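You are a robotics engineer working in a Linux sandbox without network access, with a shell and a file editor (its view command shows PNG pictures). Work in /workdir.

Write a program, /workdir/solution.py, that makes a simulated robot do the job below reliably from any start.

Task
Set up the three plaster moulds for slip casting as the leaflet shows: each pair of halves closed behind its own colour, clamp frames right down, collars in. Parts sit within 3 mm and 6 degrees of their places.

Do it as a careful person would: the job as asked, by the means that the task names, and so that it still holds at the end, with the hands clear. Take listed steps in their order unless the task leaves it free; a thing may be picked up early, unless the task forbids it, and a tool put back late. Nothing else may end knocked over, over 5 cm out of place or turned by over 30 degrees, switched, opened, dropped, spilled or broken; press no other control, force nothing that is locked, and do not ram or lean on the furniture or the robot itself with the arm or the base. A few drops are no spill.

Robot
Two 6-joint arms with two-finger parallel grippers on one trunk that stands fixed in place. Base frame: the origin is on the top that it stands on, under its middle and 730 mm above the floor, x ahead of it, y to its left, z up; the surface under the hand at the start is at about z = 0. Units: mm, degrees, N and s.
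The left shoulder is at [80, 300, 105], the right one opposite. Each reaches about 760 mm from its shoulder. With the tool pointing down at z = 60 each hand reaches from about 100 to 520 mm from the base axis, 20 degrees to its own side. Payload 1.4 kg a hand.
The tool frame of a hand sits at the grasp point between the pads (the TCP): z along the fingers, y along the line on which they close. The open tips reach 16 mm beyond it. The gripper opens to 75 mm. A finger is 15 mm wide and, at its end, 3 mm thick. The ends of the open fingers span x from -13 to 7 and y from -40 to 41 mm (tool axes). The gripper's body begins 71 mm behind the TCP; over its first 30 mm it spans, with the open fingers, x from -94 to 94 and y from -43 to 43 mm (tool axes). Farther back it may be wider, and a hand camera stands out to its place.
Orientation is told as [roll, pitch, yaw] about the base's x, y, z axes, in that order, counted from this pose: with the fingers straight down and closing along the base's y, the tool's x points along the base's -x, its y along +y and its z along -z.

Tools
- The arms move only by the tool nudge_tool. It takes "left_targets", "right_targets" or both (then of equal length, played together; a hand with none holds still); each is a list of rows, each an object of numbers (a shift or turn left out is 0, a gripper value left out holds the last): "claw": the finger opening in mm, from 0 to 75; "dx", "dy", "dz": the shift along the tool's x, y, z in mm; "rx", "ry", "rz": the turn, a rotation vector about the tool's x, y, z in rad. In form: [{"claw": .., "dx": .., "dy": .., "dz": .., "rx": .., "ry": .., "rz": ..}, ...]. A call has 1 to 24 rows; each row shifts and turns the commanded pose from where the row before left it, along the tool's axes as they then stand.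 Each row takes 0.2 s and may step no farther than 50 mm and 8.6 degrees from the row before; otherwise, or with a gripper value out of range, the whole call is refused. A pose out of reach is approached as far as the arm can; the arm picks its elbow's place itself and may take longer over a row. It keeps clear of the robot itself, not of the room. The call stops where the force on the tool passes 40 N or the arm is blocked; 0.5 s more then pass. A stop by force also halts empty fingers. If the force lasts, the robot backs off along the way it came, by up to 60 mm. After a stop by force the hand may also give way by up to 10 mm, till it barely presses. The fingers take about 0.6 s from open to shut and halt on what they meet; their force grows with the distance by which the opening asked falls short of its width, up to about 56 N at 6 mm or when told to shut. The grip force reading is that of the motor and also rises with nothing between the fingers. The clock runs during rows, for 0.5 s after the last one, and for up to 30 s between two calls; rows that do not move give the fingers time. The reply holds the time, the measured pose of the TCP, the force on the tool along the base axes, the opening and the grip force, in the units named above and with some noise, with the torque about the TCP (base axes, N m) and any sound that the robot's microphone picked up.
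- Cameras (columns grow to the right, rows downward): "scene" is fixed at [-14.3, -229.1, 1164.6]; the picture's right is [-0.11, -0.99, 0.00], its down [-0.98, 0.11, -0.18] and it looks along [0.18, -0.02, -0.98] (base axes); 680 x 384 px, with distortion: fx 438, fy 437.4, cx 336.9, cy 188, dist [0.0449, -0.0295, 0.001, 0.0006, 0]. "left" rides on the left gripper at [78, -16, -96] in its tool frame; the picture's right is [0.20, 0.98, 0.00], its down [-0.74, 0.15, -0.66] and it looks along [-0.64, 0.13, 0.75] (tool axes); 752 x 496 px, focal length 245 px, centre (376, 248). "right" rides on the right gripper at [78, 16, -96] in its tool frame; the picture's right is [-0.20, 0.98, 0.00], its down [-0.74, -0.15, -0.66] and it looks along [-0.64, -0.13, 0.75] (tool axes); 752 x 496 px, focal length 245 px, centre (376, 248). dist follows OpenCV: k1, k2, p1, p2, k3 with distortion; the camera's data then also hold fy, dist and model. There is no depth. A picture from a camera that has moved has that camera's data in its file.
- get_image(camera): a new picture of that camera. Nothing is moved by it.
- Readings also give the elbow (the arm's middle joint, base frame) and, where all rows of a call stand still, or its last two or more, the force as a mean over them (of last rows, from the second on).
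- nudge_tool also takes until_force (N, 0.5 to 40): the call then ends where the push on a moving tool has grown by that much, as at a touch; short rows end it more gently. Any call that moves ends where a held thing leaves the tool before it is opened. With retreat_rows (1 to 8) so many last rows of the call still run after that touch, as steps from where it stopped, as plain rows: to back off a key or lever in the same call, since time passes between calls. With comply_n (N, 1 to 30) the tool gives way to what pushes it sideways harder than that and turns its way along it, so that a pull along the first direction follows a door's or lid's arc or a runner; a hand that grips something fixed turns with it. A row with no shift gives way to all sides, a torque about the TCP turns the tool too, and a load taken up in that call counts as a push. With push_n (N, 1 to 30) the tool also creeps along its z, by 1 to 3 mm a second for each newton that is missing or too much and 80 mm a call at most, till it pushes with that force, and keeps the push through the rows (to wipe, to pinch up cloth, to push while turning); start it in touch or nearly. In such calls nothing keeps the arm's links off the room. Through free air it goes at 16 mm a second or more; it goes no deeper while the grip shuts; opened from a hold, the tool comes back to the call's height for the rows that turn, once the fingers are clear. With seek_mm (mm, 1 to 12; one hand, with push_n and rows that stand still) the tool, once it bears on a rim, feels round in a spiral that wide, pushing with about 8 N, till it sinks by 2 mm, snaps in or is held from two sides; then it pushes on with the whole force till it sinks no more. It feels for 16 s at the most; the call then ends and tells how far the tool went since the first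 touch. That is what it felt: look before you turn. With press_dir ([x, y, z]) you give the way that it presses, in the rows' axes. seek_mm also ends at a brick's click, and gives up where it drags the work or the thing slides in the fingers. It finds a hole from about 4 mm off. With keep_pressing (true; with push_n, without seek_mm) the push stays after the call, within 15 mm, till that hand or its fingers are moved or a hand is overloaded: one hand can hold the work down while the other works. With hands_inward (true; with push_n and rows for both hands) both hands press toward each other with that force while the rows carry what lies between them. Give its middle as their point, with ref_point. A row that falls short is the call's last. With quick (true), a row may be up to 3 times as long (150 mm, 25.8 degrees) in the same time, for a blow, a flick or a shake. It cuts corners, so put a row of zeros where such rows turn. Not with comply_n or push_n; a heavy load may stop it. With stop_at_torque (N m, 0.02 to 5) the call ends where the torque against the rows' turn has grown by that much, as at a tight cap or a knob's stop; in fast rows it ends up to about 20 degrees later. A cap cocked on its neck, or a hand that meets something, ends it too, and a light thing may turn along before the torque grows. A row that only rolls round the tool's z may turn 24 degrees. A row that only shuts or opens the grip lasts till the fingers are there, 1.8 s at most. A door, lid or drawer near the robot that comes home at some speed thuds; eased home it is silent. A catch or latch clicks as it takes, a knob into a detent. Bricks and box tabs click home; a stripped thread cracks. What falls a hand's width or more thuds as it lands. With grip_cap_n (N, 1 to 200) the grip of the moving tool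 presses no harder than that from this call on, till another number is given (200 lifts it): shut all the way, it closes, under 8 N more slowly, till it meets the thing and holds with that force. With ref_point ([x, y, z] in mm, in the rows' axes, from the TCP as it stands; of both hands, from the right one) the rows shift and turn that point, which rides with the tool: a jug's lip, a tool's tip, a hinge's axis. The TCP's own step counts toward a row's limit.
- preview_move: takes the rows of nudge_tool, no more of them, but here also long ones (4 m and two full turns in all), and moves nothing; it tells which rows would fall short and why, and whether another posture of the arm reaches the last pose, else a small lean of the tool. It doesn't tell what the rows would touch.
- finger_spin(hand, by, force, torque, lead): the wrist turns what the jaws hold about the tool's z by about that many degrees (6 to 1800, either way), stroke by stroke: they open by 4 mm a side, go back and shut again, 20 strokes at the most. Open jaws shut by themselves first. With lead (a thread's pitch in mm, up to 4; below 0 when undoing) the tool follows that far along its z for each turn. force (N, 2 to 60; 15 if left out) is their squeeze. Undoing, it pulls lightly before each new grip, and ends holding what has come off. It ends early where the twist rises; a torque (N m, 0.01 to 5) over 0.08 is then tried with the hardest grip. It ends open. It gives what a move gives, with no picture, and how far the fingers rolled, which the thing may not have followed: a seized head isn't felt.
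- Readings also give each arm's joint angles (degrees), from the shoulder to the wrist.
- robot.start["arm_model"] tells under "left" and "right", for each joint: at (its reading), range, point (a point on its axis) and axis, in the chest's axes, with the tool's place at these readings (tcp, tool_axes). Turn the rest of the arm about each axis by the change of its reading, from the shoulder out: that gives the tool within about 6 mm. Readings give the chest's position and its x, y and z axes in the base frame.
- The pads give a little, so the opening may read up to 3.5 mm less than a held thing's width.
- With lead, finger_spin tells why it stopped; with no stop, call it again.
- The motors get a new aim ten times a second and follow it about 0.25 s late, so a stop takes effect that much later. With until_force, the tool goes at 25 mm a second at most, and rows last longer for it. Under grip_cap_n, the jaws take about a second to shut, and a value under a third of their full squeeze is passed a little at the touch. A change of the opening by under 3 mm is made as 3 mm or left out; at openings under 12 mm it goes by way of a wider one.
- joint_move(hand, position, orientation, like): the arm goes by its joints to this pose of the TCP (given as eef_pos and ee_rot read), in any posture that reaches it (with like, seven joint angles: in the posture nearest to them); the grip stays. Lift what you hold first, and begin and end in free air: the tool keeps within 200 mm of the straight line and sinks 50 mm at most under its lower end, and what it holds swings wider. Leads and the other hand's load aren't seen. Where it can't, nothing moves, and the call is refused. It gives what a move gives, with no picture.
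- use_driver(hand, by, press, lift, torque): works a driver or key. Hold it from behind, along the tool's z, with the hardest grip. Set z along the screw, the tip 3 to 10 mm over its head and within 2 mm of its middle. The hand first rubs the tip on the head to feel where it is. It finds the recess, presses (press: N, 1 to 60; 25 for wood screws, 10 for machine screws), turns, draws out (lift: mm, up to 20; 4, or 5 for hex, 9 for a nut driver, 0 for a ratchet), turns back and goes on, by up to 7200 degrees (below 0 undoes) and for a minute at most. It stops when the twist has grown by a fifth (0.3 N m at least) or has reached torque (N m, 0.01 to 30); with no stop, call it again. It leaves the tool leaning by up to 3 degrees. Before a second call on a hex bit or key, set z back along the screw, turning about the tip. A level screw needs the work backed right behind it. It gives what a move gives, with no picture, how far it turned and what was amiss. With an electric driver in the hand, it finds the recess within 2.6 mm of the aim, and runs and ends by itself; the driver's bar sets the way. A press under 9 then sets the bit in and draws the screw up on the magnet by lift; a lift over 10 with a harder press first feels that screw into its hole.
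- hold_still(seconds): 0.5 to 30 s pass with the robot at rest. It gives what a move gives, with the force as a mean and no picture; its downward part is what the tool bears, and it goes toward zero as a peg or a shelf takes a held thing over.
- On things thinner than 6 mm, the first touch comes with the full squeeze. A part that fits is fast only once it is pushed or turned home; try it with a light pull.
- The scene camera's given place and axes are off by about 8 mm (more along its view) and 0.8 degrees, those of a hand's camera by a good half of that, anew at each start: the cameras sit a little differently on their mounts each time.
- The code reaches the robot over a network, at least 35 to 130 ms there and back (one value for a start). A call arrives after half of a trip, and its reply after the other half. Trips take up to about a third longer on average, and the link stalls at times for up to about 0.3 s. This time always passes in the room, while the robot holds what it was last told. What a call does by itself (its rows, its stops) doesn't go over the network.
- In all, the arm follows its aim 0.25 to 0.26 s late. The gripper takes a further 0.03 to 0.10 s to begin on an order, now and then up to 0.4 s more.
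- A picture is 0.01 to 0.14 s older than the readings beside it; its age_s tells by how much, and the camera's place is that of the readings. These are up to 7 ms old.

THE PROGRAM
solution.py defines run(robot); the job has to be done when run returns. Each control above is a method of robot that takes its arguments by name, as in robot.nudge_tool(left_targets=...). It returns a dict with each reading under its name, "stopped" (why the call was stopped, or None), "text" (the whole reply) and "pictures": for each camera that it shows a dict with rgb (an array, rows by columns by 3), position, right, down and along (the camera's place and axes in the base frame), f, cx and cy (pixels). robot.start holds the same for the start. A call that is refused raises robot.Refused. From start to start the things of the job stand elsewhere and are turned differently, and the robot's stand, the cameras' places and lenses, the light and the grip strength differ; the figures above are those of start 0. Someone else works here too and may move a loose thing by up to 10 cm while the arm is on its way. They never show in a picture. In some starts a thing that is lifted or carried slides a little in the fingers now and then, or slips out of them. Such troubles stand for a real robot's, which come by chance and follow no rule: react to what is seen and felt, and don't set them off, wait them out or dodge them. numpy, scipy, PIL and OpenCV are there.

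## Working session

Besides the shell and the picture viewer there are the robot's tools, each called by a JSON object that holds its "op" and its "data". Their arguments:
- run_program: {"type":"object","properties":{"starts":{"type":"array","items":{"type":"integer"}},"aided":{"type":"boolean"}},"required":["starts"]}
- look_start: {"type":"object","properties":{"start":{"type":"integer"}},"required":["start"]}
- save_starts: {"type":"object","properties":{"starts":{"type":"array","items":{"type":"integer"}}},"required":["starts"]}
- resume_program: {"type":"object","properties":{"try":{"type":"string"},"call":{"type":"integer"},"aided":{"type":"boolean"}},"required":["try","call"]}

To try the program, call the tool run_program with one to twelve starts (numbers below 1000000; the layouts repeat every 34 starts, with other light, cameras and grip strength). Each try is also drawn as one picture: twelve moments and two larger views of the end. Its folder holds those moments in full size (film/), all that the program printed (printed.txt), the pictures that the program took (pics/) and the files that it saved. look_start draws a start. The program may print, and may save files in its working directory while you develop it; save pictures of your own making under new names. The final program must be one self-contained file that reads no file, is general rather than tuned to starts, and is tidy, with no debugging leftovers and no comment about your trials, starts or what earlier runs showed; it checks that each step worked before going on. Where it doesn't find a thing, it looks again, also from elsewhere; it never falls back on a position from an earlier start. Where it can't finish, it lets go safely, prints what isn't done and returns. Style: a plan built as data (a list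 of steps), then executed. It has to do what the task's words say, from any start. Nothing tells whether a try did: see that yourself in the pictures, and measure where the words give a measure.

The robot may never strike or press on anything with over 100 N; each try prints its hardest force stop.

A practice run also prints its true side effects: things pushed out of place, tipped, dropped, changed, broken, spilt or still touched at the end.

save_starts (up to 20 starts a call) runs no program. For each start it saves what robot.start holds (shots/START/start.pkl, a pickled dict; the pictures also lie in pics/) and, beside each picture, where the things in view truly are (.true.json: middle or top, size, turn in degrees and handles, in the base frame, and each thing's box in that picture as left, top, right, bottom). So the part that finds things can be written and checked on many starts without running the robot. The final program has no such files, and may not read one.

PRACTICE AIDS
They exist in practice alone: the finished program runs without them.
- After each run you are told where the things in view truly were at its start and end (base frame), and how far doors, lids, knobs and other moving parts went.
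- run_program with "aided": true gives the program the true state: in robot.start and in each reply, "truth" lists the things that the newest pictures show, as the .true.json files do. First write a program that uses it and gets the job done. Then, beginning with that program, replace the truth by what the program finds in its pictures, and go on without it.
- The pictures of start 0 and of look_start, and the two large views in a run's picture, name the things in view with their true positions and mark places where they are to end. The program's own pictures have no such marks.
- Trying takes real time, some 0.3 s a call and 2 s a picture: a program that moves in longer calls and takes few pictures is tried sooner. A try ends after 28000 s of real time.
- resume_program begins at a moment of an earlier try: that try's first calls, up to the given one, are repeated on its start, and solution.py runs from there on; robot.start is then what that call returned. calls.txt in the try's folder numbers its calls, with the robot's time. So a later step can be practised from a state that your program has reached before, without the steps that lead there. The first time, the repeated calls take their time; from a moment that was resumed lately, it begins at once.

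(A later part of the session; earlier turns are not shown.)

```bash
cd /workdir; cat src/i_hands.py
```

```text
# ---------------------------------------------------------------- picking and placing

class Trouble(Exception):
    """A move did not go as meant."""


class NoWay(Trouble):
    """A move was not begun, since something is in the way."""


SURVEY = [(0, 300, 205, 14, 0), (0, 170, 200, 14, 0), (45, 170, 200, 14, 0), (90, 170, 200, 14, 0),
          (45, 280, 205, 14, 0), (45, 260, 205, 14, 110), (-10, 280, 205, 14, 70), (-40, 280, 205, 14, 0),
          (-45, 170, 200, 14, 0), (-90, 170, 200, 14, 0), (-45, 230, 205, 14, -110)]
PARKED = (45, 270, 205, 14, 0)
SQUEEZES = (30, 56)
AT_BITE = pose(BITE)


def slack(across, height, tilt, yaw):
    return np.array([across, across, height, tilt * DEG, tilt * DEG, yaw * DEG])


class Load:
    """A thing in the fingers. It may swing between the pads and now and then slides, but stays flat against them."""
    DISTRUST = 6                      # picture after picture has the same faults

    def __init__(self, thing, move, held):
        self.thing, self.move, self.pose, self.width = thing, move, held, move.grip.width
        self.doubt = self.play(1)

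    def about_bite(self, doubt):
        arm = lever(self.pose[:3, 3] - BITE)
        return arm @ doubt @ arm.T

    def play(self, scale):
        return self.about_bite(spread((scale, 0.4, scale), (0.5, 1.5 * scale, 0.5)))

    def follow(self, view, things):
        """Mends its pose in the tool's axes by a picture."""
        shape, axes, seen = self.thing.shape, in_axes(view.mount), inv(view.mount) @ self.pose
        near, own = in_front(view, shape, view.camera @ seen, things), axes @ self.doubt @ axes.T
        fit = fit_shape(view, shape, seen, (seen, self.DISTRUST * np.linalg.inv(own)), near, (3, 2, 2))
        if fit.support < 0.72:
            slid = max((track(view, shape, seen, axes @ self.play(scale) @ axes.T, near) for scale in (1.5, 4)),
                       key=lambda f: f.support)
            if 0.8 * slid.support > fit.support:
                fit, own = slid, axes @ self.play(1.5) @ axes.T
                log("== SLID", show(offset(self.pose, view.mount @ fit.seen)))  #DEV
        log("load", round(fit.support, 2), show(offset(self.pose, view.mount @ fit.seen)))  #DEV
        if fit.support > 0.45:
            self.pose = view.mount @ fit.seen
            self.doubt = axes.T @ np.linalg.inv(np.linalg.inv(own) + fit.info / self.DISTRUST) @ axes
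        self.doubt = self.doubt + self.about_bite(spread((0.07, 0.04, 0.07), (0.07, 0.7, 0.07)))


class Hands:
    """Moves the arms, one at a time, by what their cameras see."""

    def __init__(self, robot):
        self.arms = [Arm(robot, hand) for hand in HANDS]
        self.world = World(self.arms)
        self.sight = Sight(robot, self.world)
        self.arm = self.load = self.aimed = None

    def go(self, path, **options):
        stopped = drive({self.arm: path}, **options)
        if self.load and self.arm.opening < self.load.width - 9:
            thing, thing.pose = self.load.thing, self.world.tool(self.arm) @ self.load.pose
            self.load = self.aimed = None
            thing.lose()
            raise Trouble(f"the {thing.shape.name} slipped out")
        if stopped:
            raise Trouble(f"the {self.arm.hand} arm was stopped: {stopped}")

    def travel(self, goal, **options):
        """Takes the working arm to a posture, around whatever is in the way."""
        arm, other = sorted(self.arms, key=lambda arm: arm is not self.arm)
        points = hand_points(round(arm.opening / 5) * 5)
        if self.load:
            points = np.vstack([points, apply(self.load.pose, shape_points(self.load.thing.shape))])
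        paths = transits(self.world, Terrain(self.sight, (), other), arm, goal, points, 0 if self.load else 120)
        path = next((path for path in paths if "would meet" not in arm.preview(path, options.get("claw"))), None)
        if path is None:
            raise NoWay("there is no free way")
        log("travel", arm.hand, [arm.linkage.tool(q)[:3, 3].round() for q in path])  #DEV
        self.go([q for q in path for _ in range(2)], stride=32 if self.load else 45, **options)

    def permits(self, arm, tool, opening):
        """Whether the arm can take a pose without meeting the robot's own body; if not, it shuns that pose."""
        q = self.world.posture(arm, shifted(tool, -7 * Z))
        path = [*(aloft(arm.linkage, end, 200, 0) for end in (arm.aim, q)), aloft(arm.linkage, q, 120), q]
        text = arm.preview(path, min(75, opening))
        if "body" in text and "last pose" in text:
            log("== shun", arm.hand, tool[:3, 3].round())  #DEV
            arm.shunned.append((tool, np.inf))
            return False
        return True

    def use(self, arm):
        """Makes an arm the working one, and parks the other."""
        if self.arm not in (None, arm):
            self.travel(lookout(self.arm.linkage, *PARKED), claw=75)
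        self.arm = arm

    def survey(self):
        """Both cameras look over their halves of the table, and visit its middle at different times."""
        views = []
        for stands in zip(SURVEY, SURVEY[:1] + SURVEY[:0:-1]):
            paths = {arm: [lookout(arm.linkage, *stand)] for arm, stand in zip(self.arms, stands)}
            if not views:
                for arm, path in paths.items():
                    path.insert(0, np.r_[arm.q[0], path[0][1:5], arm.q[5]])
            drive(paths, claw=75, rest=2)
            views += [self.sight.snap(arm) for arm in self.arms]
        drive({arm: [lookout(arm.linkage, *PARKED)] for arm in self.arms})
        return views

    def views_of(self, spot, count, *first):
        """Looks at a spot from several sides, one by one."""
        stands = viewpoints(self.world, Terrain(self.sight), spot, count, [self.arm] if self.load else self.arms)
        for arm, q in sorted(stands, key=lambda stand: stand[0] is not self.arm):
            with contextlib.suppress(NoWay):
                self.use(arm)
                self.travel(q, claw=None if self.load else 75, rest=2)
                yield self.look(*first)

    def look(self, *first):
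        """Takes a picture with the working hand; gives it with the fits of the things in it."""
        view, hiders = self.sight.snap(self.arm), []
        if self.load:
            self.load.follow(view, self.world.things)
            hiders = [(self.load.thing.shape, inv(view.mount) @ self.load.pose)]
        fits = self.sight.follow(view, first, hiders)
        for shape, seen in hiders:
            view.free &= ~view.painted(shape.corners, seen, 3)
        return view, fits

    @property
    def frame(self):
        """What the hand is steered by: its load, or else the point between its fingertips."""
        return self.load.pose if self.load else AT_BITE

    def error(self, goal):
        return offset(self.world.tool(self.arm) @ self.frame, goal)

    def height(self, goal):
        return -self.error(goal)[2]

    def steer(self, goal, within, drag=0.0, stride=12, rest=3, **options):
        """A short, straight move to the goal. With a drag, the wrist aims that far past it, to overcome friction."""
        tool = self.world.tool(self.arm)
        q, start = self.world.posture(self.arm, goal, self.frame, within), tool @ self.frame
        if self.arm.linkage.room(q) < -2 * DEG or np.abs(q - self.arm.q).max() > 45 * DEG:
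            raise Trouble("the goal is out of reach")
        slopes = lever(start[:3, 3] - tool[:3, 3]) @ self.arm.linkage.jacobian(q)
        q[3:] += np.linalg.solve(slopes[[0, 1, 5], 3:], drag * unit((goal - start)[:3, 3] * (1, 1, 0)))
        path = [q]
        if norm(goal[:3, 3] - start[:3, 3]) > 30:
            path.insert(0, self.world.posture(self.arm, stepped(start, offset(start, goal) / 2), self.frame))
        log("steer", show(offset(start, goal)), ((q - self.arm.link) / DEG).round(2), drag or "")  #DEV
        self.go(path, stride=stride, rest=rest, **options)

    def align(self, goal, within, watched, tries=4):
        """Steers and looks until the hand is at the goal, which is worked out anew after each look."""
        for _ in range(tries):
            if (np.abs(self.error(goal())) < within).all():
                break
            self.steer(goal(), within)
            self.look(*watched)
        log("aligned", show(self.error(goal())))  #DEV
        return (np.abs(self.error(goal())) < 2.5 * within).all()

    def rise(self, by, **options):
        """Draws the hand up along its pads, as far as the wrist allows."""
        tool = self.world.tool(self.arm)
        path = [self.world.posture(self.arm, raised(tool, height)) for height in np.linspace(0, by, 5)[1:]]
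        path = [q for q in path if self.arm.linkage.room(q) > DEG and np.abs(q - self.arm.q).max() < 45 * DEG]
        if len(path) < 4:
            path.append(aloft(self.arm.linkage, path[-1] if path else self.arm.link, tool[2, 3] + by))
        self.go(path, stride=15, **options)

    def back_off(self):
        """Draws the hand up from wherever a move went wrong, and shuns the pose that it was making for."""
        if self.aimed is not None:
            self.arm.shunned.append((self.aimed, 2.5))
            self.aimed = None
        with contextlib.suppress(Trouble):
            if self.arm and self.world.tool(self.arm)[2, 3] < 150:
                self.rise(45)

    def confirm(self, thing, doubt, riders=()):
        """Looks whether a thing is still there, though it may have been shifted by so much."""
        self.world.loosen([thing, *riders], doubt)
        view, fits = self.look(thing, *riders)
        if thing in fits:
            near = in_front(view, thing.shape, thing.pose, set(self.world.things) - {thing})
            likeness = 1 if thing.shape is BED_SHAPE else view.likeness(thing.shape, fits[thing], near)
            log("confirm", fits[thing].support, likeness)  #DEV
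            if fits[thing].support < 0.45 or likeness < 0.1:
                thing.lose()
                self.aimed = None
                raise Trouble(f"the {thing.shape.name} is not where it was")

    def straddle(self, thing, tool_in_thing, width):
        """Brings the open fingers down on both sides of a thing."""
        def goal(height=0.0):
            return raised(thing.pose @ tool_in_thing, height) @ AT_BITE

        def clear():
            return ((apply(thing.pose, thing.shape.outline) - goal()[:3, 3]) @ upward(goal())).max() + 10

        high, self.aimed = goal(clear() + 45), thing.pose @ tool_in_thing
        q = self.world.posture(self.arm, high, AT_BITE)
        if self.arm.linkage.room(q) < 3 * DEG or norm(offset(self.world.tool(self.arm, q) @ AT_BITE, high)) > 1:
            q = aloft(self.arm.linkage, self.world.posture(self.arm, goal(), AT_BITE), high[2, 3] + 8)
        self.travel(q, claw=min(75, width + SLACK), rest=2)
        self.confirm(thing, spread((4, 4, 0.2), (0.2, 0.2, 4)))
        self.steer(goal(clear() + 6), None, stride=20)
        self.confirm(thing, spread((1.5, 1.5, 0.2), (0.2, 0.2, 1.5)))
        if not self.align(lambda: goal(clear() + 6), slack(2.5, 6, 3, 3), [thing], 3):
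            raise Trouble(f"the fingers can't be brought over the {thing.shape.name}")
        self.steer(goal(1), None)
        self.confirm(thing, spread((1, 1, 0.2), (0.2, 0.2, 1)))
        within = slack(0.9, 2, 2, 1.2) if len(thing.shape.parts) > 1 else slack(1.4, 1.6, 3, 2.5)
        if not self.align(goal, within, [thing], 3):
            raise Trouble(f"the fingers don't get down beside the {thing.shape.name}")

    def grasp(self, thing, move):
        """Takes hold of a thing; the fingers' opening tells whether they have it, and whether a pair is closed."""
        self.use(move.arm)
        self.straddle(thing, move.pick, move.grip.width)
        meant = move.twin @ move.grip.pose @ AT_BITE
        strayed = in_axes(meant) @ offset(meant, inv(thing.pose) @ self.world.tool(self.arm) @ AT_BITE)
        for squeeze in SQUEEZES:
            self.go([self.arm.link], claw=0, rest=4, free=False, grip_cap_n=squeeze)
            log("closed", self.arm.opening, show(strayed))  #DEV
            if -6 < self.arm.opening - move.grip.width < (0.3 if len(thing.shape.parts) > 1 else 2.5):
                held = move.grip.pose @ AT_BITE @ stepped(np.eye(4), strayed * (1, 0, 1, 0, 1, 0)) @ inv(AT_BITE)
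                self.load, thing.absent = Load(thing, move, inv(held)), True
                return
        self.let_go(move.grip.width)
        thing.lose()
        raise Trouble(f"the {thing.shape.name} was not gripped well")

    def lift(self):
        self.rise(28, rest=2)
        self.look()

    def let_go(self, width):
        self.load = None
        self.go([], free=False)
        self.go([self.arm.link], claw=min(75, width + SLACK), rest=3, free=False)

    def release(self, place, doubt, base=None):
        """Opens the fingers, draws back and looks whether the thing has come to rest where it should."""
        thing, tool = self.load.thing, self.world.tool(self.arm)
        self.world.put(thing, place, doubt, base)
        self.let_go(self.load.width)
        self.rise(apply(thing.pose, thing.shape.outline)[:, 2].max() - apply(tool, BITE)[2] + 25, rest=2)
        self.aimed = None
        self.confirm(thing, spread(0.1, 0.1))

    def bring(self, goal, height):
        """Carries the load to some height over the goal."""
        self.aimed = goal @ inv(self.frame)
        self.travel(self.world.posture(self.arm, shifted(goal, height * Z), self.frame), rest=2)

    def press(self, goal, watched, drag=0.0):
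        """Aims the load at a goal that it may not get to; the arm's own give makes the push."""
        self.steer(goal, slack(0.5, 1, 2.5, 1), drag, stride=5, free=False)
        self.look(*watched)

    def set_down(self, goal):
        """Stands the load on level ground."""
        self.bring(goal, 22)
        self.look()
        self.align(lambda: shifted(goal, 7 * Z), slack(5, 3, 2, 6), (), 2)
        goal = shifted(goal, -self.error(goal)[:3] * (1, 1, 0))
        for push in (2.5, 5):
            self.press(shifted(goal, -push * Z), ())
            if self.height(goal) < 1.2:
                break
        thing = self.load.thing
        self.release(self.world.tool(self.arm) @ self.load.pose, spread((1.5, 1.5, 2), 2.5))
        self.world.put(thing, *self.sight.seat(thing.shape, thing.pose))

    def arc(self):
        """The load's step as the shoulder alone lowers it by a millimetre, and the shoulder's turn for that."""
        arm = self.world.tool(self.arm)[:3, :3] @ self.frame[:3, 3]
        slope = lever(arm) @ self.arm.linkage.jacobian(self.arm.q)[:, 1]
        return slope / -slope[2], 1 / -slope[2]

    def poise(self, goal, watched, tilt, highest):
        """Holds the load a little over the goal, just where the shoulder alone would lower it there."""
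        def over():
            height = self.height(goal())
            return stepped(goal(), -self.arc()[0] * (height if 1.5 < height < highest else (1.5 + highest) / 2))

        self.align(over, slack(0.55, 1.4, tilt, 0.8), watched, 5)

    def dip(self, by, watched):
        """Lowers the load by the shoulder alone: the other joints stay at rest, so that it does not stray."""
        q = self.arm.link
        q[1] += by * self.arc()[1]
        log("dip", round(by, 1))  #DEV
        self.go([q], stride=4, rest=2, free=False)
        self.look(*watched)

    def land(self, goal, within, watched):
        """Stands the load on its foot; where it comes down too far off, lifts it and tries again."""
        for attempt in range(5):
            log("landing", attempt, show(in_axes(goal()) @ self.error(goal())))  #DEV
            if (np.abs(self.error(goal())) < slack(within, 1.3, 2.5, 1.5) * (1 + max(0, attempt - 1) / 4)).all():
                return
            if attempt < 4:
                self.poise(goal, watched, 1.5, 4.5)
                self.dip(self.height(goal()) + 2.5, watched)
                if self.height(goal()) > 1.2:
                    self.dip(self.height(goal()) + 4, watched)
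        raise Trouble(f"the {self.load.thing.shape.name} does not come down in its place")

    def sink(self, goal, depth, watched):
        """Lowers the load step by step. On the rim it is dragged toward its goal; further down it is pushed harder."""
        self.dip(self.height(goal()) - depth + 5.5, watched)
        before, stuck = depth - 1.5, 0
        for _ in range(10):
            height = self.height(goal())
            stuck, before = stuck + 1 if height > before - 1 else 0, height
            log("sinking", stuck, show(self.error(goal())))  #DEV
            if height < 1 + 0.8 * stuck and height < depth / 2:
                return True
            if stuck > 2:
                break
            if height > depth - 3:
                self.press(goal() @ pose((height - 3 - 2 * stuck) * Z), watched, 2 * stuck)
            else:
                self.press(goal() @ pose((max(height - 8, -2.5) - 3 * stuck) * Z), watched)
        return False

    def insert(self, goal, depth, watched):
        """Lowers the load into or over what takes it; where it lands on the rim, tries again a little to the side."""
        for aside in (0 * X, 0 * X, X, -X, Y, -Y):
            def meant():
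                return goal() @ pose(0.8 * aside)
            self.poise(lambda: meant() @ pose(depth * Z), watched, 2, 6)
            if self.sink(meant, depth, watched):
                return True
        return False
```

```bash
cd /workdir; cat src/j_job.py x_dev.py x_one.py sg.sh lg.sh
```

```text
# ---------------------------------------------------------------- the job

SEARCHED = [np.array([x, y, 20.0]) for x in (60, 230, 400) for y in range(-500, 501, 200)]
LEVEL = np.array([1, 1, 0, 0, 0, 1])


class Job:
    PATIENCE = 8                      # troubles without getting any further, before it gives up

    def __init__(self, robot, stages):
        self.hands, self.stages = Hands(robot), stages
        self.world, self.sight = self.hands.world, self.hands.sight
        self.done, self.placed, self.doubted = set(), {}, set()
        self.chance = np.random.default_rng(0)

    @property
    def bed(self):
        return next(thing for thing in self.world.things if thing.shape is BED_SHAPE)

    def step(self, stage, colour):
        return next((s for steps in self.stages for s in steps if (s.stage, s.colour) == (stage, colour)), None)

    def mould(self, colour):
        return [thing for step, thing in self.placed.items() if step.colour == colour]

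    def loose(self):
        return [thing for thing in self.world.things if thing.shape.radius < 100 and not thing.absent
                and thing not in self.placed.values()]

    def strays(self):
        """The loose things that lie on the bed, the topmost first."""
        back, bounds = inv(self.bed.pose), np.ptp(BED_SHAPE.outline[:, :2], axis=0) / 2 + 5
        return sorted((t for t in self.loose() if (np.abs(apply(back, t.centre) - BED_SHAPE.centre)[:2] < bounds).all()),
                      key=lambda t: -t.centre[2])

    def misfit(self, step, thing, place=None):
        """How a thing lies against the step's place, in the bed's axes."""
        seen = inv(self.bed.pose) @ (thing.pose if place is None else place)
        errors = np.array([offset(step.place, seen @ twin) for twin in thing.shape.twins])
        return errors[np.abs(errors[:, 5]).argmin()] * (1, 1, 1, 1, 1, thing.shape is not COLLAR_SHAPE)

    def sits(self, step, thing):
        """Whether a thing is in the step's place; a half may still have some way to go."""
        error = self.misfit(step, thing)
        return not thing.lost and norm(error[:2]) < 2.7 + 2 * bool(step.gap) and -4 < error[2] < 2.6 \
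            and norm(error[3:5]) < 4.5 * DEG and abs(error[5]) < 4.5 * DEG

    def goal(self, step):
        """The step's place, lined up with the part that it has to fit."""
        other = self.step(step.fits, step.colour)
        shift = step.follows * LEVEL * self.misfit(other, self.placed[other]) if other else np.zeros(6)
        return self.bed.pose @ stepped(step.place, shift) @ pose(-step.gap * X)

    def take_stock(self):
        views = self.hands.survey()
        self.sight.settle(views)
        self.sight.take_stock(views)
        self.sight.cloth = self.sight.clutter(views)
        log_scene(self)  #DEV

    def search(self, shape, near=None):
        """Looks for a thing of that shape: first around a place where it was, then all over the table."""
        spots = [(spot + self.chance.uniform(-50, 50, 3) * (1, 1, 0), 2) for spot in SEARCHED]
        if near is not None:
            spots = [(np.r_[near[:2], 20], 5), *sorted(spots, key=lambda spot: norm(spot[0] - near))]
        views, wanted = [], self.sight.missing()[shape]
        for spot, count in spots:
            for view, _ in self.hands.views_of(spot, count):
                views = views[-11:] + [view]
                if len(views) > 1:
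                    self.sight.take_stock(views, len(views) > 3)
                if self.sight.missing().get(shape, 0) < wanted:
                    log_scene(self)  #DEV
                    return
        raise Trouble(f"a {shape.name} is nowhere to be seen")

    def find_lost(self, shapes):
        """Looks again for what has left its place, and for things of these shapes that have not been seen yet."""
        for thing in self.loose():
            if thing.misses > 2:
                thing.lose()
        for thing in list(self.world.things):
            if thing.lost and thing.shape in WANTED:
                log("== LOST", thing.shape.name, thing.centre.round())  #DEV
                riders = {rider: inv(thing.pose) @ rider.pose for rider in self.placed.values() if thing is self.bed}
                for rider in riders:
                    rider.absent = True
                self.search(thing.shape, thing.centre)
                for rider, place in riders.items():
                    self.world.put(rider, thing.pose @ place, spread((1.5, 1.5, 0.2), (0.2, 0.2, 2)), thing)
        for shape in (BED_SHAPE, *shapes):
            if shape in self.sight.missing():
                self.search(shape)

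    def join(self, step):
        """From now on, the two halves of a mould count as one thing."""
        halves = {s: self.placed.pop(s) for s in list(self.placed) if s.colour == step.colour and s.gap}
        middle = LEVEL * np.mean([self.misfit(*half) for half in halves.items()], 0)
        self.world.things = [thing for thing in self.world.things if thing not in halves.values()]
        self.world.add(step.shape, self.bed.pose @ stepped(step.place, middle), spread((1, 1, 0.3), 0.5), self.bed)

    def split(self, pair):
        """A pair that did not close or has come apart counts as two halves again; the right one has to be set anew."""
        colour = pair.shape.patches[0][0]
        log("== SPLIT", colour)  #DEV
        self.world.things.remove(pair)
        for step in (self.step("left half", colour), self.step("right half", colour)):
            place = pair.pose @ pose(turn=step.place[:3, :3]) @ pose(-X)
            self.placed[step] = self.world.add(step.shape, place, spread((2, 2, 0.5), (0.5, 0.5, 3)), self.bed)
        self.undo(step)
        self.doubted.add(colour)

    def undo(self, step):
        """Strikes off a step, and the later ones of the same mould."""
        log("== UNDO", step)  #DEV
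        order = [other for steps in self.stages for other in steps if other.colour == step.colour]
        for other in order[order.index(step):]:
            if self.placed.pop(other, None) or not other.gap:
                self.done.discard(other)

    def inspect(self, colour):
        """Looks at a mould from two sides, and strikes off the steps whose parts are not in their places."""
        spot = apply(self.bed.pose, (POCKETS[colour], 0, 50))
        things = self.mould(colour) + [thing for thing in self.strays() if norm((thing.centre - spot)[:2]) < 50]
        self.world.loosen([self.bed, *self.placed.values()], spread((2, 2, 0.1), (0.05, 0.05, 0.7)))
        uppers = [thing for thing in things if thing.shape is not FOOT_SHAPE] or things
        if uppers:
            self.world.loosen(uppers, spread((1.5, 1.5, 0.1), (0.1, 0.1, 2)))
        for thing in uppers:
            self.world.loosen([thing], spread((0.4, 0.4, 0.8), 0.5))
        looks = [fits for _, fits in self.hands.views_of(spot, 2, self.bed, *uppers)]
        if not looks:
            raise Trouble(f"the {colour} mould can't be looked at")
        for thing in uppers:
            if max((fits[thing].support for fits in looks if thing in fits), default=1) < 0.45:
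                thing.lose()
        self.doubted.discard(colour)
        for step, thing in list(self.placed.items()):
            if step.colour == colour: log("== SEEN", step, show(self.misfit(step, thing)), [round(f[thing].support, 2) for f in looks if thing in f])  #DEV
            if thing in uppers and step in self.done and not self.sits(step, thing):
                self.undo(step)

    def choose(self, steps):
        """The cheapest next move for any of the steps, with its thing and its step; or one that clears the way."""
        strays, shapes, options = self.strays(), [step.shape for step in steps], []
        wanted = [thing for thing in strays or self.loose() if thing.shape in shapes]
        blocking = [thing for thing in strays if thing not in wanted
                    or sum(norm((thing.centre - other.centre)[:2]) < 60 for other in strays) > 1]
        for thing in () if blocking else wanted:
            router = Router(self.sight, thing)
            for step in (step for step in steps if step.shape is thing.shape):
                goal = self.bed.pose @ step.place
                options.append((router.route(goal, ending(router, step, goal, self.mould(step.colour))), thing, step))
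        if not any(move for move, _, _ in options):
            blocking = blocking[:1] or [thing for thing in self.loose() if any(
                0 < norm(thing.centre - other.centre) < 100 for other in wanted)]
            options = [(Router(self.sight, thing).removal(), thing, None) for thing in blocking]
        if not any(move for move, _, _ in options):
            raise Trouble(f"there is no way to do the {steps[0]}")
        move, thing, step = min((option for option in options if option[0]), key=lambda option: option[0].cost)
        ends = thing.pose @ move.pick, move.goal @ move.grip.pose
        if all(self.hands.permits(move.arm, tool, move.grip.width + SLACK) for tool in ends):
            return move, thing, step
        return self.choose(steps)

    def do(self, move, thing, step):
        hands, bed, riders = self.hands, self.bed, list(self.placed.values())
        log("== DO", step or thing.shape.name, move.arm.hand, move.final, round(move.cost, 1), thing.centre.round(), round(angle(move.grip.pose[:3, 2], -Z) / DEG))  #DEV
        hands.grasp(thing, move)
        if not move.final:
            hands.lift()
            return hands.set_down(move.goal)
        side = min(thing.shape.twins, key=lambda twin: norm(offset(bed.pose @ step.place @ twin, move.goal)[3:]))
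        watched = [bed, *self.mould(step.colour)]

        def goal():
            return self.goal(step) @ side

        if (np.abs(hands.error(goal())) < slack(6, 6, 10, 10)).all():
            hands.look(*watched)
        else:
            hands.lift()
            hands.bring(goal() @ pose(-step.slide * X), max(step.depth + 16, 22))
            hands.confirm(bed, spread((2, 2, 0.1), (0.05, 0.05, 0.7)), riders)
            if step.slide:
                hands.align(lambda: goal() @ pose((-step.slide / 3, 0, 3.5)), slack(2, 2, 2, 2), watched, 1)
        self.doubted.add(step.colour)
        if not step.depth:
            hands.land(goal, 1.4 if step.gap else 1.0, watched)
        elif not hands.insert(goal, step.depth, watched):
            if step.shape is FRAME_SHAPE:
                self.undo(self.step(step.fits, step.colour))
            raise Trouble(f"the {step} does not go in")
        self.world.loosen([bed, *riders], spread((0.7, 0.7, 0.05), (0.02, 0.02, 0.3)))
        for rider in watched[2:]:
            self.world.loosen([rider], spread((1, 1, 0.05), (0.05, 0.05, 1)))
        aside = np.clip(-in_axes(goal()) @ hands.error(goal()), -step.play, step.play)
        hands.release(goal() @ stepped(np.eye(4), LEVEL * aside), spread((1, 1, 1.2), (1, 1, 1.5)), bed)
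        log("== RESULT", step, show(self.misfit(step, thing)), [show(self.misfit(s, t)) for s, t in self.placed.items() if t in watched[2:]])  #DEV
        self.done.add(step)
        self.placed[step] = thing
        if all(self.sits(other, part) for other, part in self.placed.items() if other.colour == step.colour):
            self.doubted.discard(step.colour)
            seated = bed.pose @ stepped(step.place, LEVEL * self.misfit(step, thing))
            self.world.put(thing, seated, spread((0.8, 0.8, 0.3), (0.3, 0.3, 1.2)), bed)

    def put_away(self):
        """Sets the load down on free ground."""
        load = self.hands.load
        load.thing.pose = self.world.tool(self.hands.arm) @ load.pose
        place = Router(self.sight, load.thing).refuge(load.move)
        log("== PUT AWAY", place is not None and place[:3, 3].round())  #DEV
        if place is None:
            raise Trouble(f"there is no room for the {load.thing.shape.name}")
        self.hands.set_down(place)

    def advance(self, steps):
        """Does the next thing toward these steps, or puts right what a trouble has left."""
        for pair in [thing for thing in self.world.things if thing.lost and len(thing.shape.parts) > 1]:
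            self.split(pair)
        if self.hands.load and not self.bed.lost:
            return self.put_away()
        if self.doubted and not self.bed.lost:
            return self.inspect(min(self.doubted))
        self.find_lost({step.shape for step in steps})
        if self.hands.load:
            return None
        if not steps[0].shape:
            self.inspect(steps[0].colour)
            return self.done.update(steps[:self.open_steps() == steps])
        if len(steps[0].shape.parts) > 1 and all(thing.shape is not steps[0].shape for thing in self.world.things):
            self.join(steps[0])
        return self.do(*self.choose(steps))

    def open_steps(self):
        """What is left of the first stage that is not done."""
        return next(filter(None, ([step for step in steps if step not in self.done] for steps in self.stages)), [])

    def run(self):
        self.take_stock()
        troubles = furthest = 0
        while (self.open_steps() or self.doubted) and troubles < self.PATIENCE:
            before = len(self.done)
            try:
                self.advance(self.open_steps())
                troubles += len(self.done) < before
            except Trouble as trouble:
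                log("== TROUBLE", trouble)  #DEV
                troubles += 1
                self.hands.back_off()
            if len(self.done) > furthest:
                troubles, furthest = 0, len(self.done)
        with contextlib.suppress(Trouble):
            if self.hands.load:
                self.put_away()
            self.hands.use(None)
        undone = [str(step) for stage in self.stages for step in stage if step not in self.done]
        print(f"Not done: {', '.join(undone)}." if undone else "All three moulds are set up.")


def run(robot):
    Job(robot, leaflet_steps()).run()
import pickle as _pk, time as _tm, traceback as _tb
_L=dict(f=None,views=[],n=0,scenes=[],drives=[],cap=globals().get('CAP',1750))
def show(e): return '['+' '.join('%.1f'%v for v in np.asarray(e)*[1,1,1,57.3,57.3,57.3])+']'
def log(*a):
    if _L['f']: 
        with np.printoptions(precision=2,suppress=True,linewidth=200): print(*['%.2f'%x if isinstance(x,float) else x for x in a],file=_L['f'],flush=True)
def log_drive(paths,count,r):
    import re
    t=' | '.join(l for l in r.get('text','').splitlines() if l.strip() and not re.match(r'(left_|right_|clock|chest|left joints|right joints)',l))
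    if r['clock']>_L.get('cap',1e9): raise RuntimeError('clock cap')
    for a in paths:
        log('  drive',a.hand[0],count,'t%.1f'%r['clock'],'F',np.round(a.force).astype(int),'w%.1f'%a.opening,'behind',(a.behind/DEG).round(1),'h',a.heading.astype(int),t[:400] if t!=_L.get('t') else '');_L['t']=t
        _L['drives'].append(dict(hand=a.hand,q=a.q,behind=a.behind,aim=a.aim.copy(),friction=a.friction.copy(),heading=a.heading,text=r.get('text'),clock=r['clock']))
def note_view(v): v.n=_L['n'];_L['n']+=1
def log_view(v,fits,hiders):
    if not _L['f']: return
    _L['views'].append(dict(n=v.n,hand=v.hand,q=v.q,lash=v.lash,camera=v.camera,mount=v.mount,fits=[(t.shape.name,f.seen,f.support,f.length,inv(v.camera)@t.pose) for t,f in fits.items()],load=[(s.name,T) for s,T in hiders]))
    if v.n>21: log('look',v.n,' '.join('%s:%d'%(t.shape.name.replace(' half','')[:5],100*f.support) for t,f in list(fits.items())[:7]))
def log_scene(job):
    _L['scenes'].append(dict(things=[(t.shape.name,t.pose) for t in job.world.things if not t.absent],H=job.sight.cloth,errors={k:v.copy() for k,v in job.world.errors.items()}))
    log('== SCENE missing',[s.name for s in job.sight.missing()])
_run=globals().get('run')
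def run(robot):
    _L['f']=open('log.txt','w');t0=_tm.process_time()
    try: _run(robot)
    except Exception: log('== CRASH',_tb.format_exc());print('CRASH')
    finally:
        log('== END cpu',_tm.process_time()-t0);_pk.dump(dict(views=_L['views'],scenes=_L['scenes'],drives=_L['drives'],start={k:v for k,v in robot.start.items() if k!='pictures'}),open('log.pkl','wb'))
CAP=650
_stock=Job.take_stock
def _one(self):
    _stock(self)
    far={c:min(norm(apply(self.bed.pose,(x,0,0))[:2]-b) for b in ((0,0),(60,300),(60,-300))) for c,x in POCKETS.items()}
    c=min(far,key=far.get) if min(far.values())<165 else list(POCKETS)[int(self.bed.pose[0,3]*1000)%3]
    self.stages=[[s for s in st if s.colour==c] for st in self.stages]
Job.take_stock=_one
#!/bin/bash
# sg.sh run pattern k [maxlines]: the placement ending with the k-th line matching pattern
f=$(ls -d /workdir/runs/$1*)/log.txt
e=$(grep -n "== .*$2" $f | sed -n "$3p" | cut -d: -f1)
s=$(head -$e $f | grep -n "^travel" | tail -1 | cut -d: -f1)
sed -n "$s,${e}p" $f | awk '/^steer/{sub(/^steer/,"S");st=$0;next} /drive/{match($0,/F \[[^]]*\]/);F=substr($0,RSTART,RLENGTH); if($0~/stopped|reach/)F=F" STOP"; next} /^look/{print $2,st,F,ld;st="";ld="";next} /^load/{ld="L"$2;next} /^confirm|^travel/{next} {print "   "$0}' | sed -e 's/  */ /g' -e 's/\[ /[/g' -e 's/0\. /0 /g' -e 's/-0\.0/0/g' -e 's/\b0\.0\b/0/g' | cut -c1-130 | head -${4:-40}
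#!/bin/bash
# lg.sh run a b [regex-to-drop]
sed -n "$2,$3p" /workdir/runs/$1*/log.txt | grep -v "${4:-^confirm\|^load}" | sed -e 's/  */ /g' -e 's/\[ /[/g' -e 's/ behind.*h \[[-0-9 ]*\]//' -e 's/0\. /0 /g' -e 's/np.float64//' -e 's/array//g' | cut -c1-${5:-200}
```

```bash
cd /workdir; for s in 102 116 130 115; do echo "#### $s"; grep "==" runs/017_start$s/log.txt | cut -c1-170 | head -50; done
```

```text
#### 102
== SCENE missing []
== DO foot of the green mould right True 0.80 [ 177. -658.   18.] 10
== TROUBLE the foot slipped out
== LOST foot [ 339. -486.  168.]
== SCENE missing []
== DO foot of the green mould right True 1.70 [105. -33.  16.] 10
== TROUBLE the foot slipped out
== LOST frame [ 391. -583.   17.]
== SCENE missing ['foot', 'green half']
== LOST foot [ 99. -43. 135.]
== SCENE missing ['green half']
== LOST green half [ 316. -641.   39.]
== SCENE missing []
== DO foot of the green mould right True 1.60 [ 390. -636.   23.] 10
== TROUBLE the foot of the green mould does not go in
== PUT AWAY [ 200. -280.    9.]
== SLID [-1.9 0.2 3.8 0.0 -2.3 -0.2]
== DO foot of the green mould right True 0.30 [ 202. -291.   21.] 10
== SLID [1.0 0.1 -0.9 -0.1 2.7 -0.2]
== TROUBLE the foot of the green mould does not go in
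== PUT AWAY [ 200. -280.    9.]
== DO foot of the green mould right True 2.80 [ 201. -284.   21.] 10
== SLID [-0.3 -0.3 4.5 0.5 -2.3 0.0]
== TROUBLE the foot of the green mould does not go in
== PUT AWAY [ 200. -280.    9.]
== CRASH Traceback (most recent call last):
== END cpu 107.66
#### 116
== SCENE missing []
== DO foot of the green mould right True 0.10 [168. 119.  17.] 0
== RESULT foot of the green mould [0.9 0.3 -2.3 -0.2 1.3 -0.5] []
== LOST foot [ 179. -442.   17.]
== SCENE missing []
== DO left half of the green mould left True 2.10 [355.  91.  39.] 20
== RESULT left half of the green mould [-1.6 -0.6 -0.1 -0.0 1.1 0.1] []
== DO right half of the green mould right True 6.00 [ 388. -612.   36.] 10
== SLID [2.9 -1.4 -4.0 0.4 14.5 0.2]
== SLID [-0.9 0.5 2.0 0.1 9.6 -0.1]
== SLID [5.8 0.7 -6.7 0.1 14.4 -0.2]
== SLID [8.2 0.3 -5.4 0.2 11.1 -0.3]
== SLID [3.0 0.4 -4.4 0.2 13.7 -0.1]
== SLID [-3.7 -0.1 1.1 0.2 13.2 -0.3]
== TROUBLE the green half is not where it was
== SEEN foot of the green mould [-0.1 -0.4 -1.1 0.3 0.6 -0.3] [0.86, 0.82]
== SEEN left half of the green mould [-2.4 -0.8 -0.2 0.0 0.7 -0.3] [0.26, 0.45]
== LOST green half [  75. -110.   62.]
== SCENE missing []
== TROUBLE there is no way to do the right half of the green mould
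== TROUBLE there is no way to do the right half of the green mould
== TROUBLE there is no way to do the right half of the green mould
== TROUBLE there is no way to do the right half of the green mould
== TROUBLE there is no way to do the right half of the green mould
== TROUBLE there is no way to do the right half of the green mould
== TROUBLE there is no way to do the right half of the green mould
== END cpu 67.84
#### 130
== SCENE missing []
== shun left [ 83. 140.  45.]
== DO foot of the green mould left True 4.00 [244. 278.  20.] 0
== RESULT foot of the green mould [1.4 -0.6 -2.8 0.4 0.6 0.2] []
== DO left half of the green mould left True 1.40 [343. 336.  39.] 10
== RESULT left half of the green mould [-1.3 0.5 -0.3 -0.0 0.9 -0.8] []
== DO right half of the green mould right False 10.40 [ 392. -427.   29.] 10
== DO right half of the green mould left True 4.60 [229. -57.  38.] 0
== RESULT right half of the green mould [0.5 0.3 0.5 -0.1 0.8 -0.8] ['[-3.6 1.3 0.2 0.2 0.4 0.4]']
== DO closed pair of the green mould left True 1.50 [ 82. 139.  65.] 0
== RESULT closed pair of the green mould [0.9 -1.6 1.7 0.1 0.2 0.1] []
== DO frame of the green mould right False 5.40 [ 449. -195.   16.] 0
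== DO frame of the green mould left True 1.30 [370. -23.  17.] 0
== SLID [0.3 -0.1 -1.5 0.5 0.4 0.1]
== SLID [-2.2 -0.2 0.3 -0.1 -11.9 0.2]
== SLID [-1.1 -0.2 -0.9 0.4 -7.5 0.2]
== RESULT frame of the green mould [1.2 -1.7 -2.3 -0.2 1.0 0.7] ['[1.7 -2.9 1.3 0.0 0.1 0.6]']
== SEEN foot of the green mould [0.2 -0.9 -0.3 -0.1 0.1 -0.3] [0.89, 0.73]
== SEEN closed pair of the green mould [0.4 -4.0 2.2 -0.3 -0.1 0.3] [0.83, 0.77]
== UNDO closed pair of the green mould
== SEEN frame of the green mould [1.2 -2.6 -1.4 0.3 0.8 0.5] [0.8, 0.92]
== DO frame left False 1.50 [ 78. 143.  76.] 0
== DO closed pair of the green mould left True 1.50 [ 80. 145.  64.] 0
== RESULT closed pair of the green mould [0.7 -0.8 0.4 -0.2 -0.1 0.4] []
== DO frame of the green mould left True 1.30 [228. 221.  15.] 0
== RESULT frame of the green mould [0.8 -1.0 -1.3 0.3 0.4 0.6] ['[0.7 -2.9 0.3 -0.3 0.1 0.7]']
== SEEN foot of the green mould [0.3 -0.9 -0.4 -0.2 0.1 -0.3] [0.82, 0.79]
== SEEN closed pair of the green mould [0.3 -1.7 0.7 -0.1 0.1 0.7] [0.88, 0.85]
== SEEN frame of the green mould [0.8 -1.6 -0.5 -0.0 0.5 0.5] [0.72, 0.95]
== DO collar of the green mould left True 0.60 [450. 149.  22.] 10
== SLID [-1.5 0.1 -2.4 -0.0 -0.3 0.0]
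== RESULT collar of the green mould [0.8 -3.1 0.2 0.2 -0.1 0.0] ['[1.4 -4.7 1.0 -0.5 0.0 0.3]', '[0.9 -1.3 -0.7 1.0 0.1 0.4]']
== SEEN foot of the green mould [0.3 -0.9 -0.4 -0.2 0.1 -0.3] [0.85, 0.68]
== SEEN closed pair of the green mould [0.1 -3.5 1.9 -0.9 -0.2 -0.2] [0.79, 0.69]
== UNDO closed pair of the green mould
== SEEN frame of the green mould [0.6 -2.1 -0.4 0.5 0.3 0.2] [0.75, 0.9]
== SEEN collar of the green mould [0.5 -2.9 0.8 0.3 -0.1 0.0] [0.94, 0.86]
== DO collar left False 3.10 [ 78. 144.  97.] 10
== CRASH Traceback (most recent call last):
== END cpu 106.89
#### 115
== SCENE missing []
== DO foot of the green mould left True 2.40 [179. 356.  17.] 20
== RESULT foot of the green mould [1.0 0.7 -0.7 0.1 -0.2 0.1] []
== DO left half of the green mould left True 1.60 [359. 440.  38.] 10
== RESULT left half of the green mould [-0.2 0.1 0.5 0.3 0.2 -0.5] []
== DO right half of the green mould right False 10.30 [ 245. -280.   36.] 0
== DO right half of the green mould left True 6.00 [ 117. -112.   29.] 10
== TROUBLE there is no free way
== PUT AWAY [ 114. -126.    0.]
== DO right half of the green mould left True 8.80 [ 115. -115.   29.] 10
== TROUBLE there is no free way
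== PUT AWAY [ 114. -126.    0.]
== DO right half of the green mould left True 11.00 [ 116. -110.   29.] 10
== TROUBLE there is no free way
== PUT AWAY [ 114. -126.    0.]
== DO right half of the green mould left True 13.50 [ 115. -113.   29.] 10
== TROUBLE there is no free way
== PUT AWAY [ 114. -126.    0.]
== DO right half of the green mould right False 15.00 [ 115. -112.   29.] 0
== DO right half of the green mould right True 10.90 [ 116. -113.   29.] 40
== RESULT right half of the green mould [2.6 -0.6 -0.2 0.3 -0.2 0.4] ['[-1.4 0.3 0.1 0.3 -0.3 0.0]']
== DO closed pair of the green mould left True 2.90 [145. 169.  68.] 10
== SLID [-4.3 -0.5 3.6 0.6 -0.5 0.0]
== RESULT closed pair of the green mould [0.4 -0.6 0.2 -0.3 -0.2 -0.1] []
== DO frame of the green mould left True 6.70 [ 260. -185.   16.] 20
== SLID [1.1 0.1 -0.4 -0.2 4.9 -0.3]
== SLID [1.2 -0.0 -1.4 -0.2 6.2 0.1]
== UNDO closed pair of the green mould
== TROUBLE the frame of the green mould does not go in
== PUT AWAY [116.  56.   0.]
== SLID [-8.4 -0.0 -7.5 0.2 9.8 -0.2]
== SLID [4.1 0.5 0.3 0.3 0.3 -0.1]
== SEEN foot of the green mould [0.6 0.8 -1.3 -0.1 0.6 -0.7] []
== DO closed pair of the green mould right True 10.70 [143. 170.  68.] 20
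== CRASH Traceback (most recent call last):
== END cpu 107.33
```

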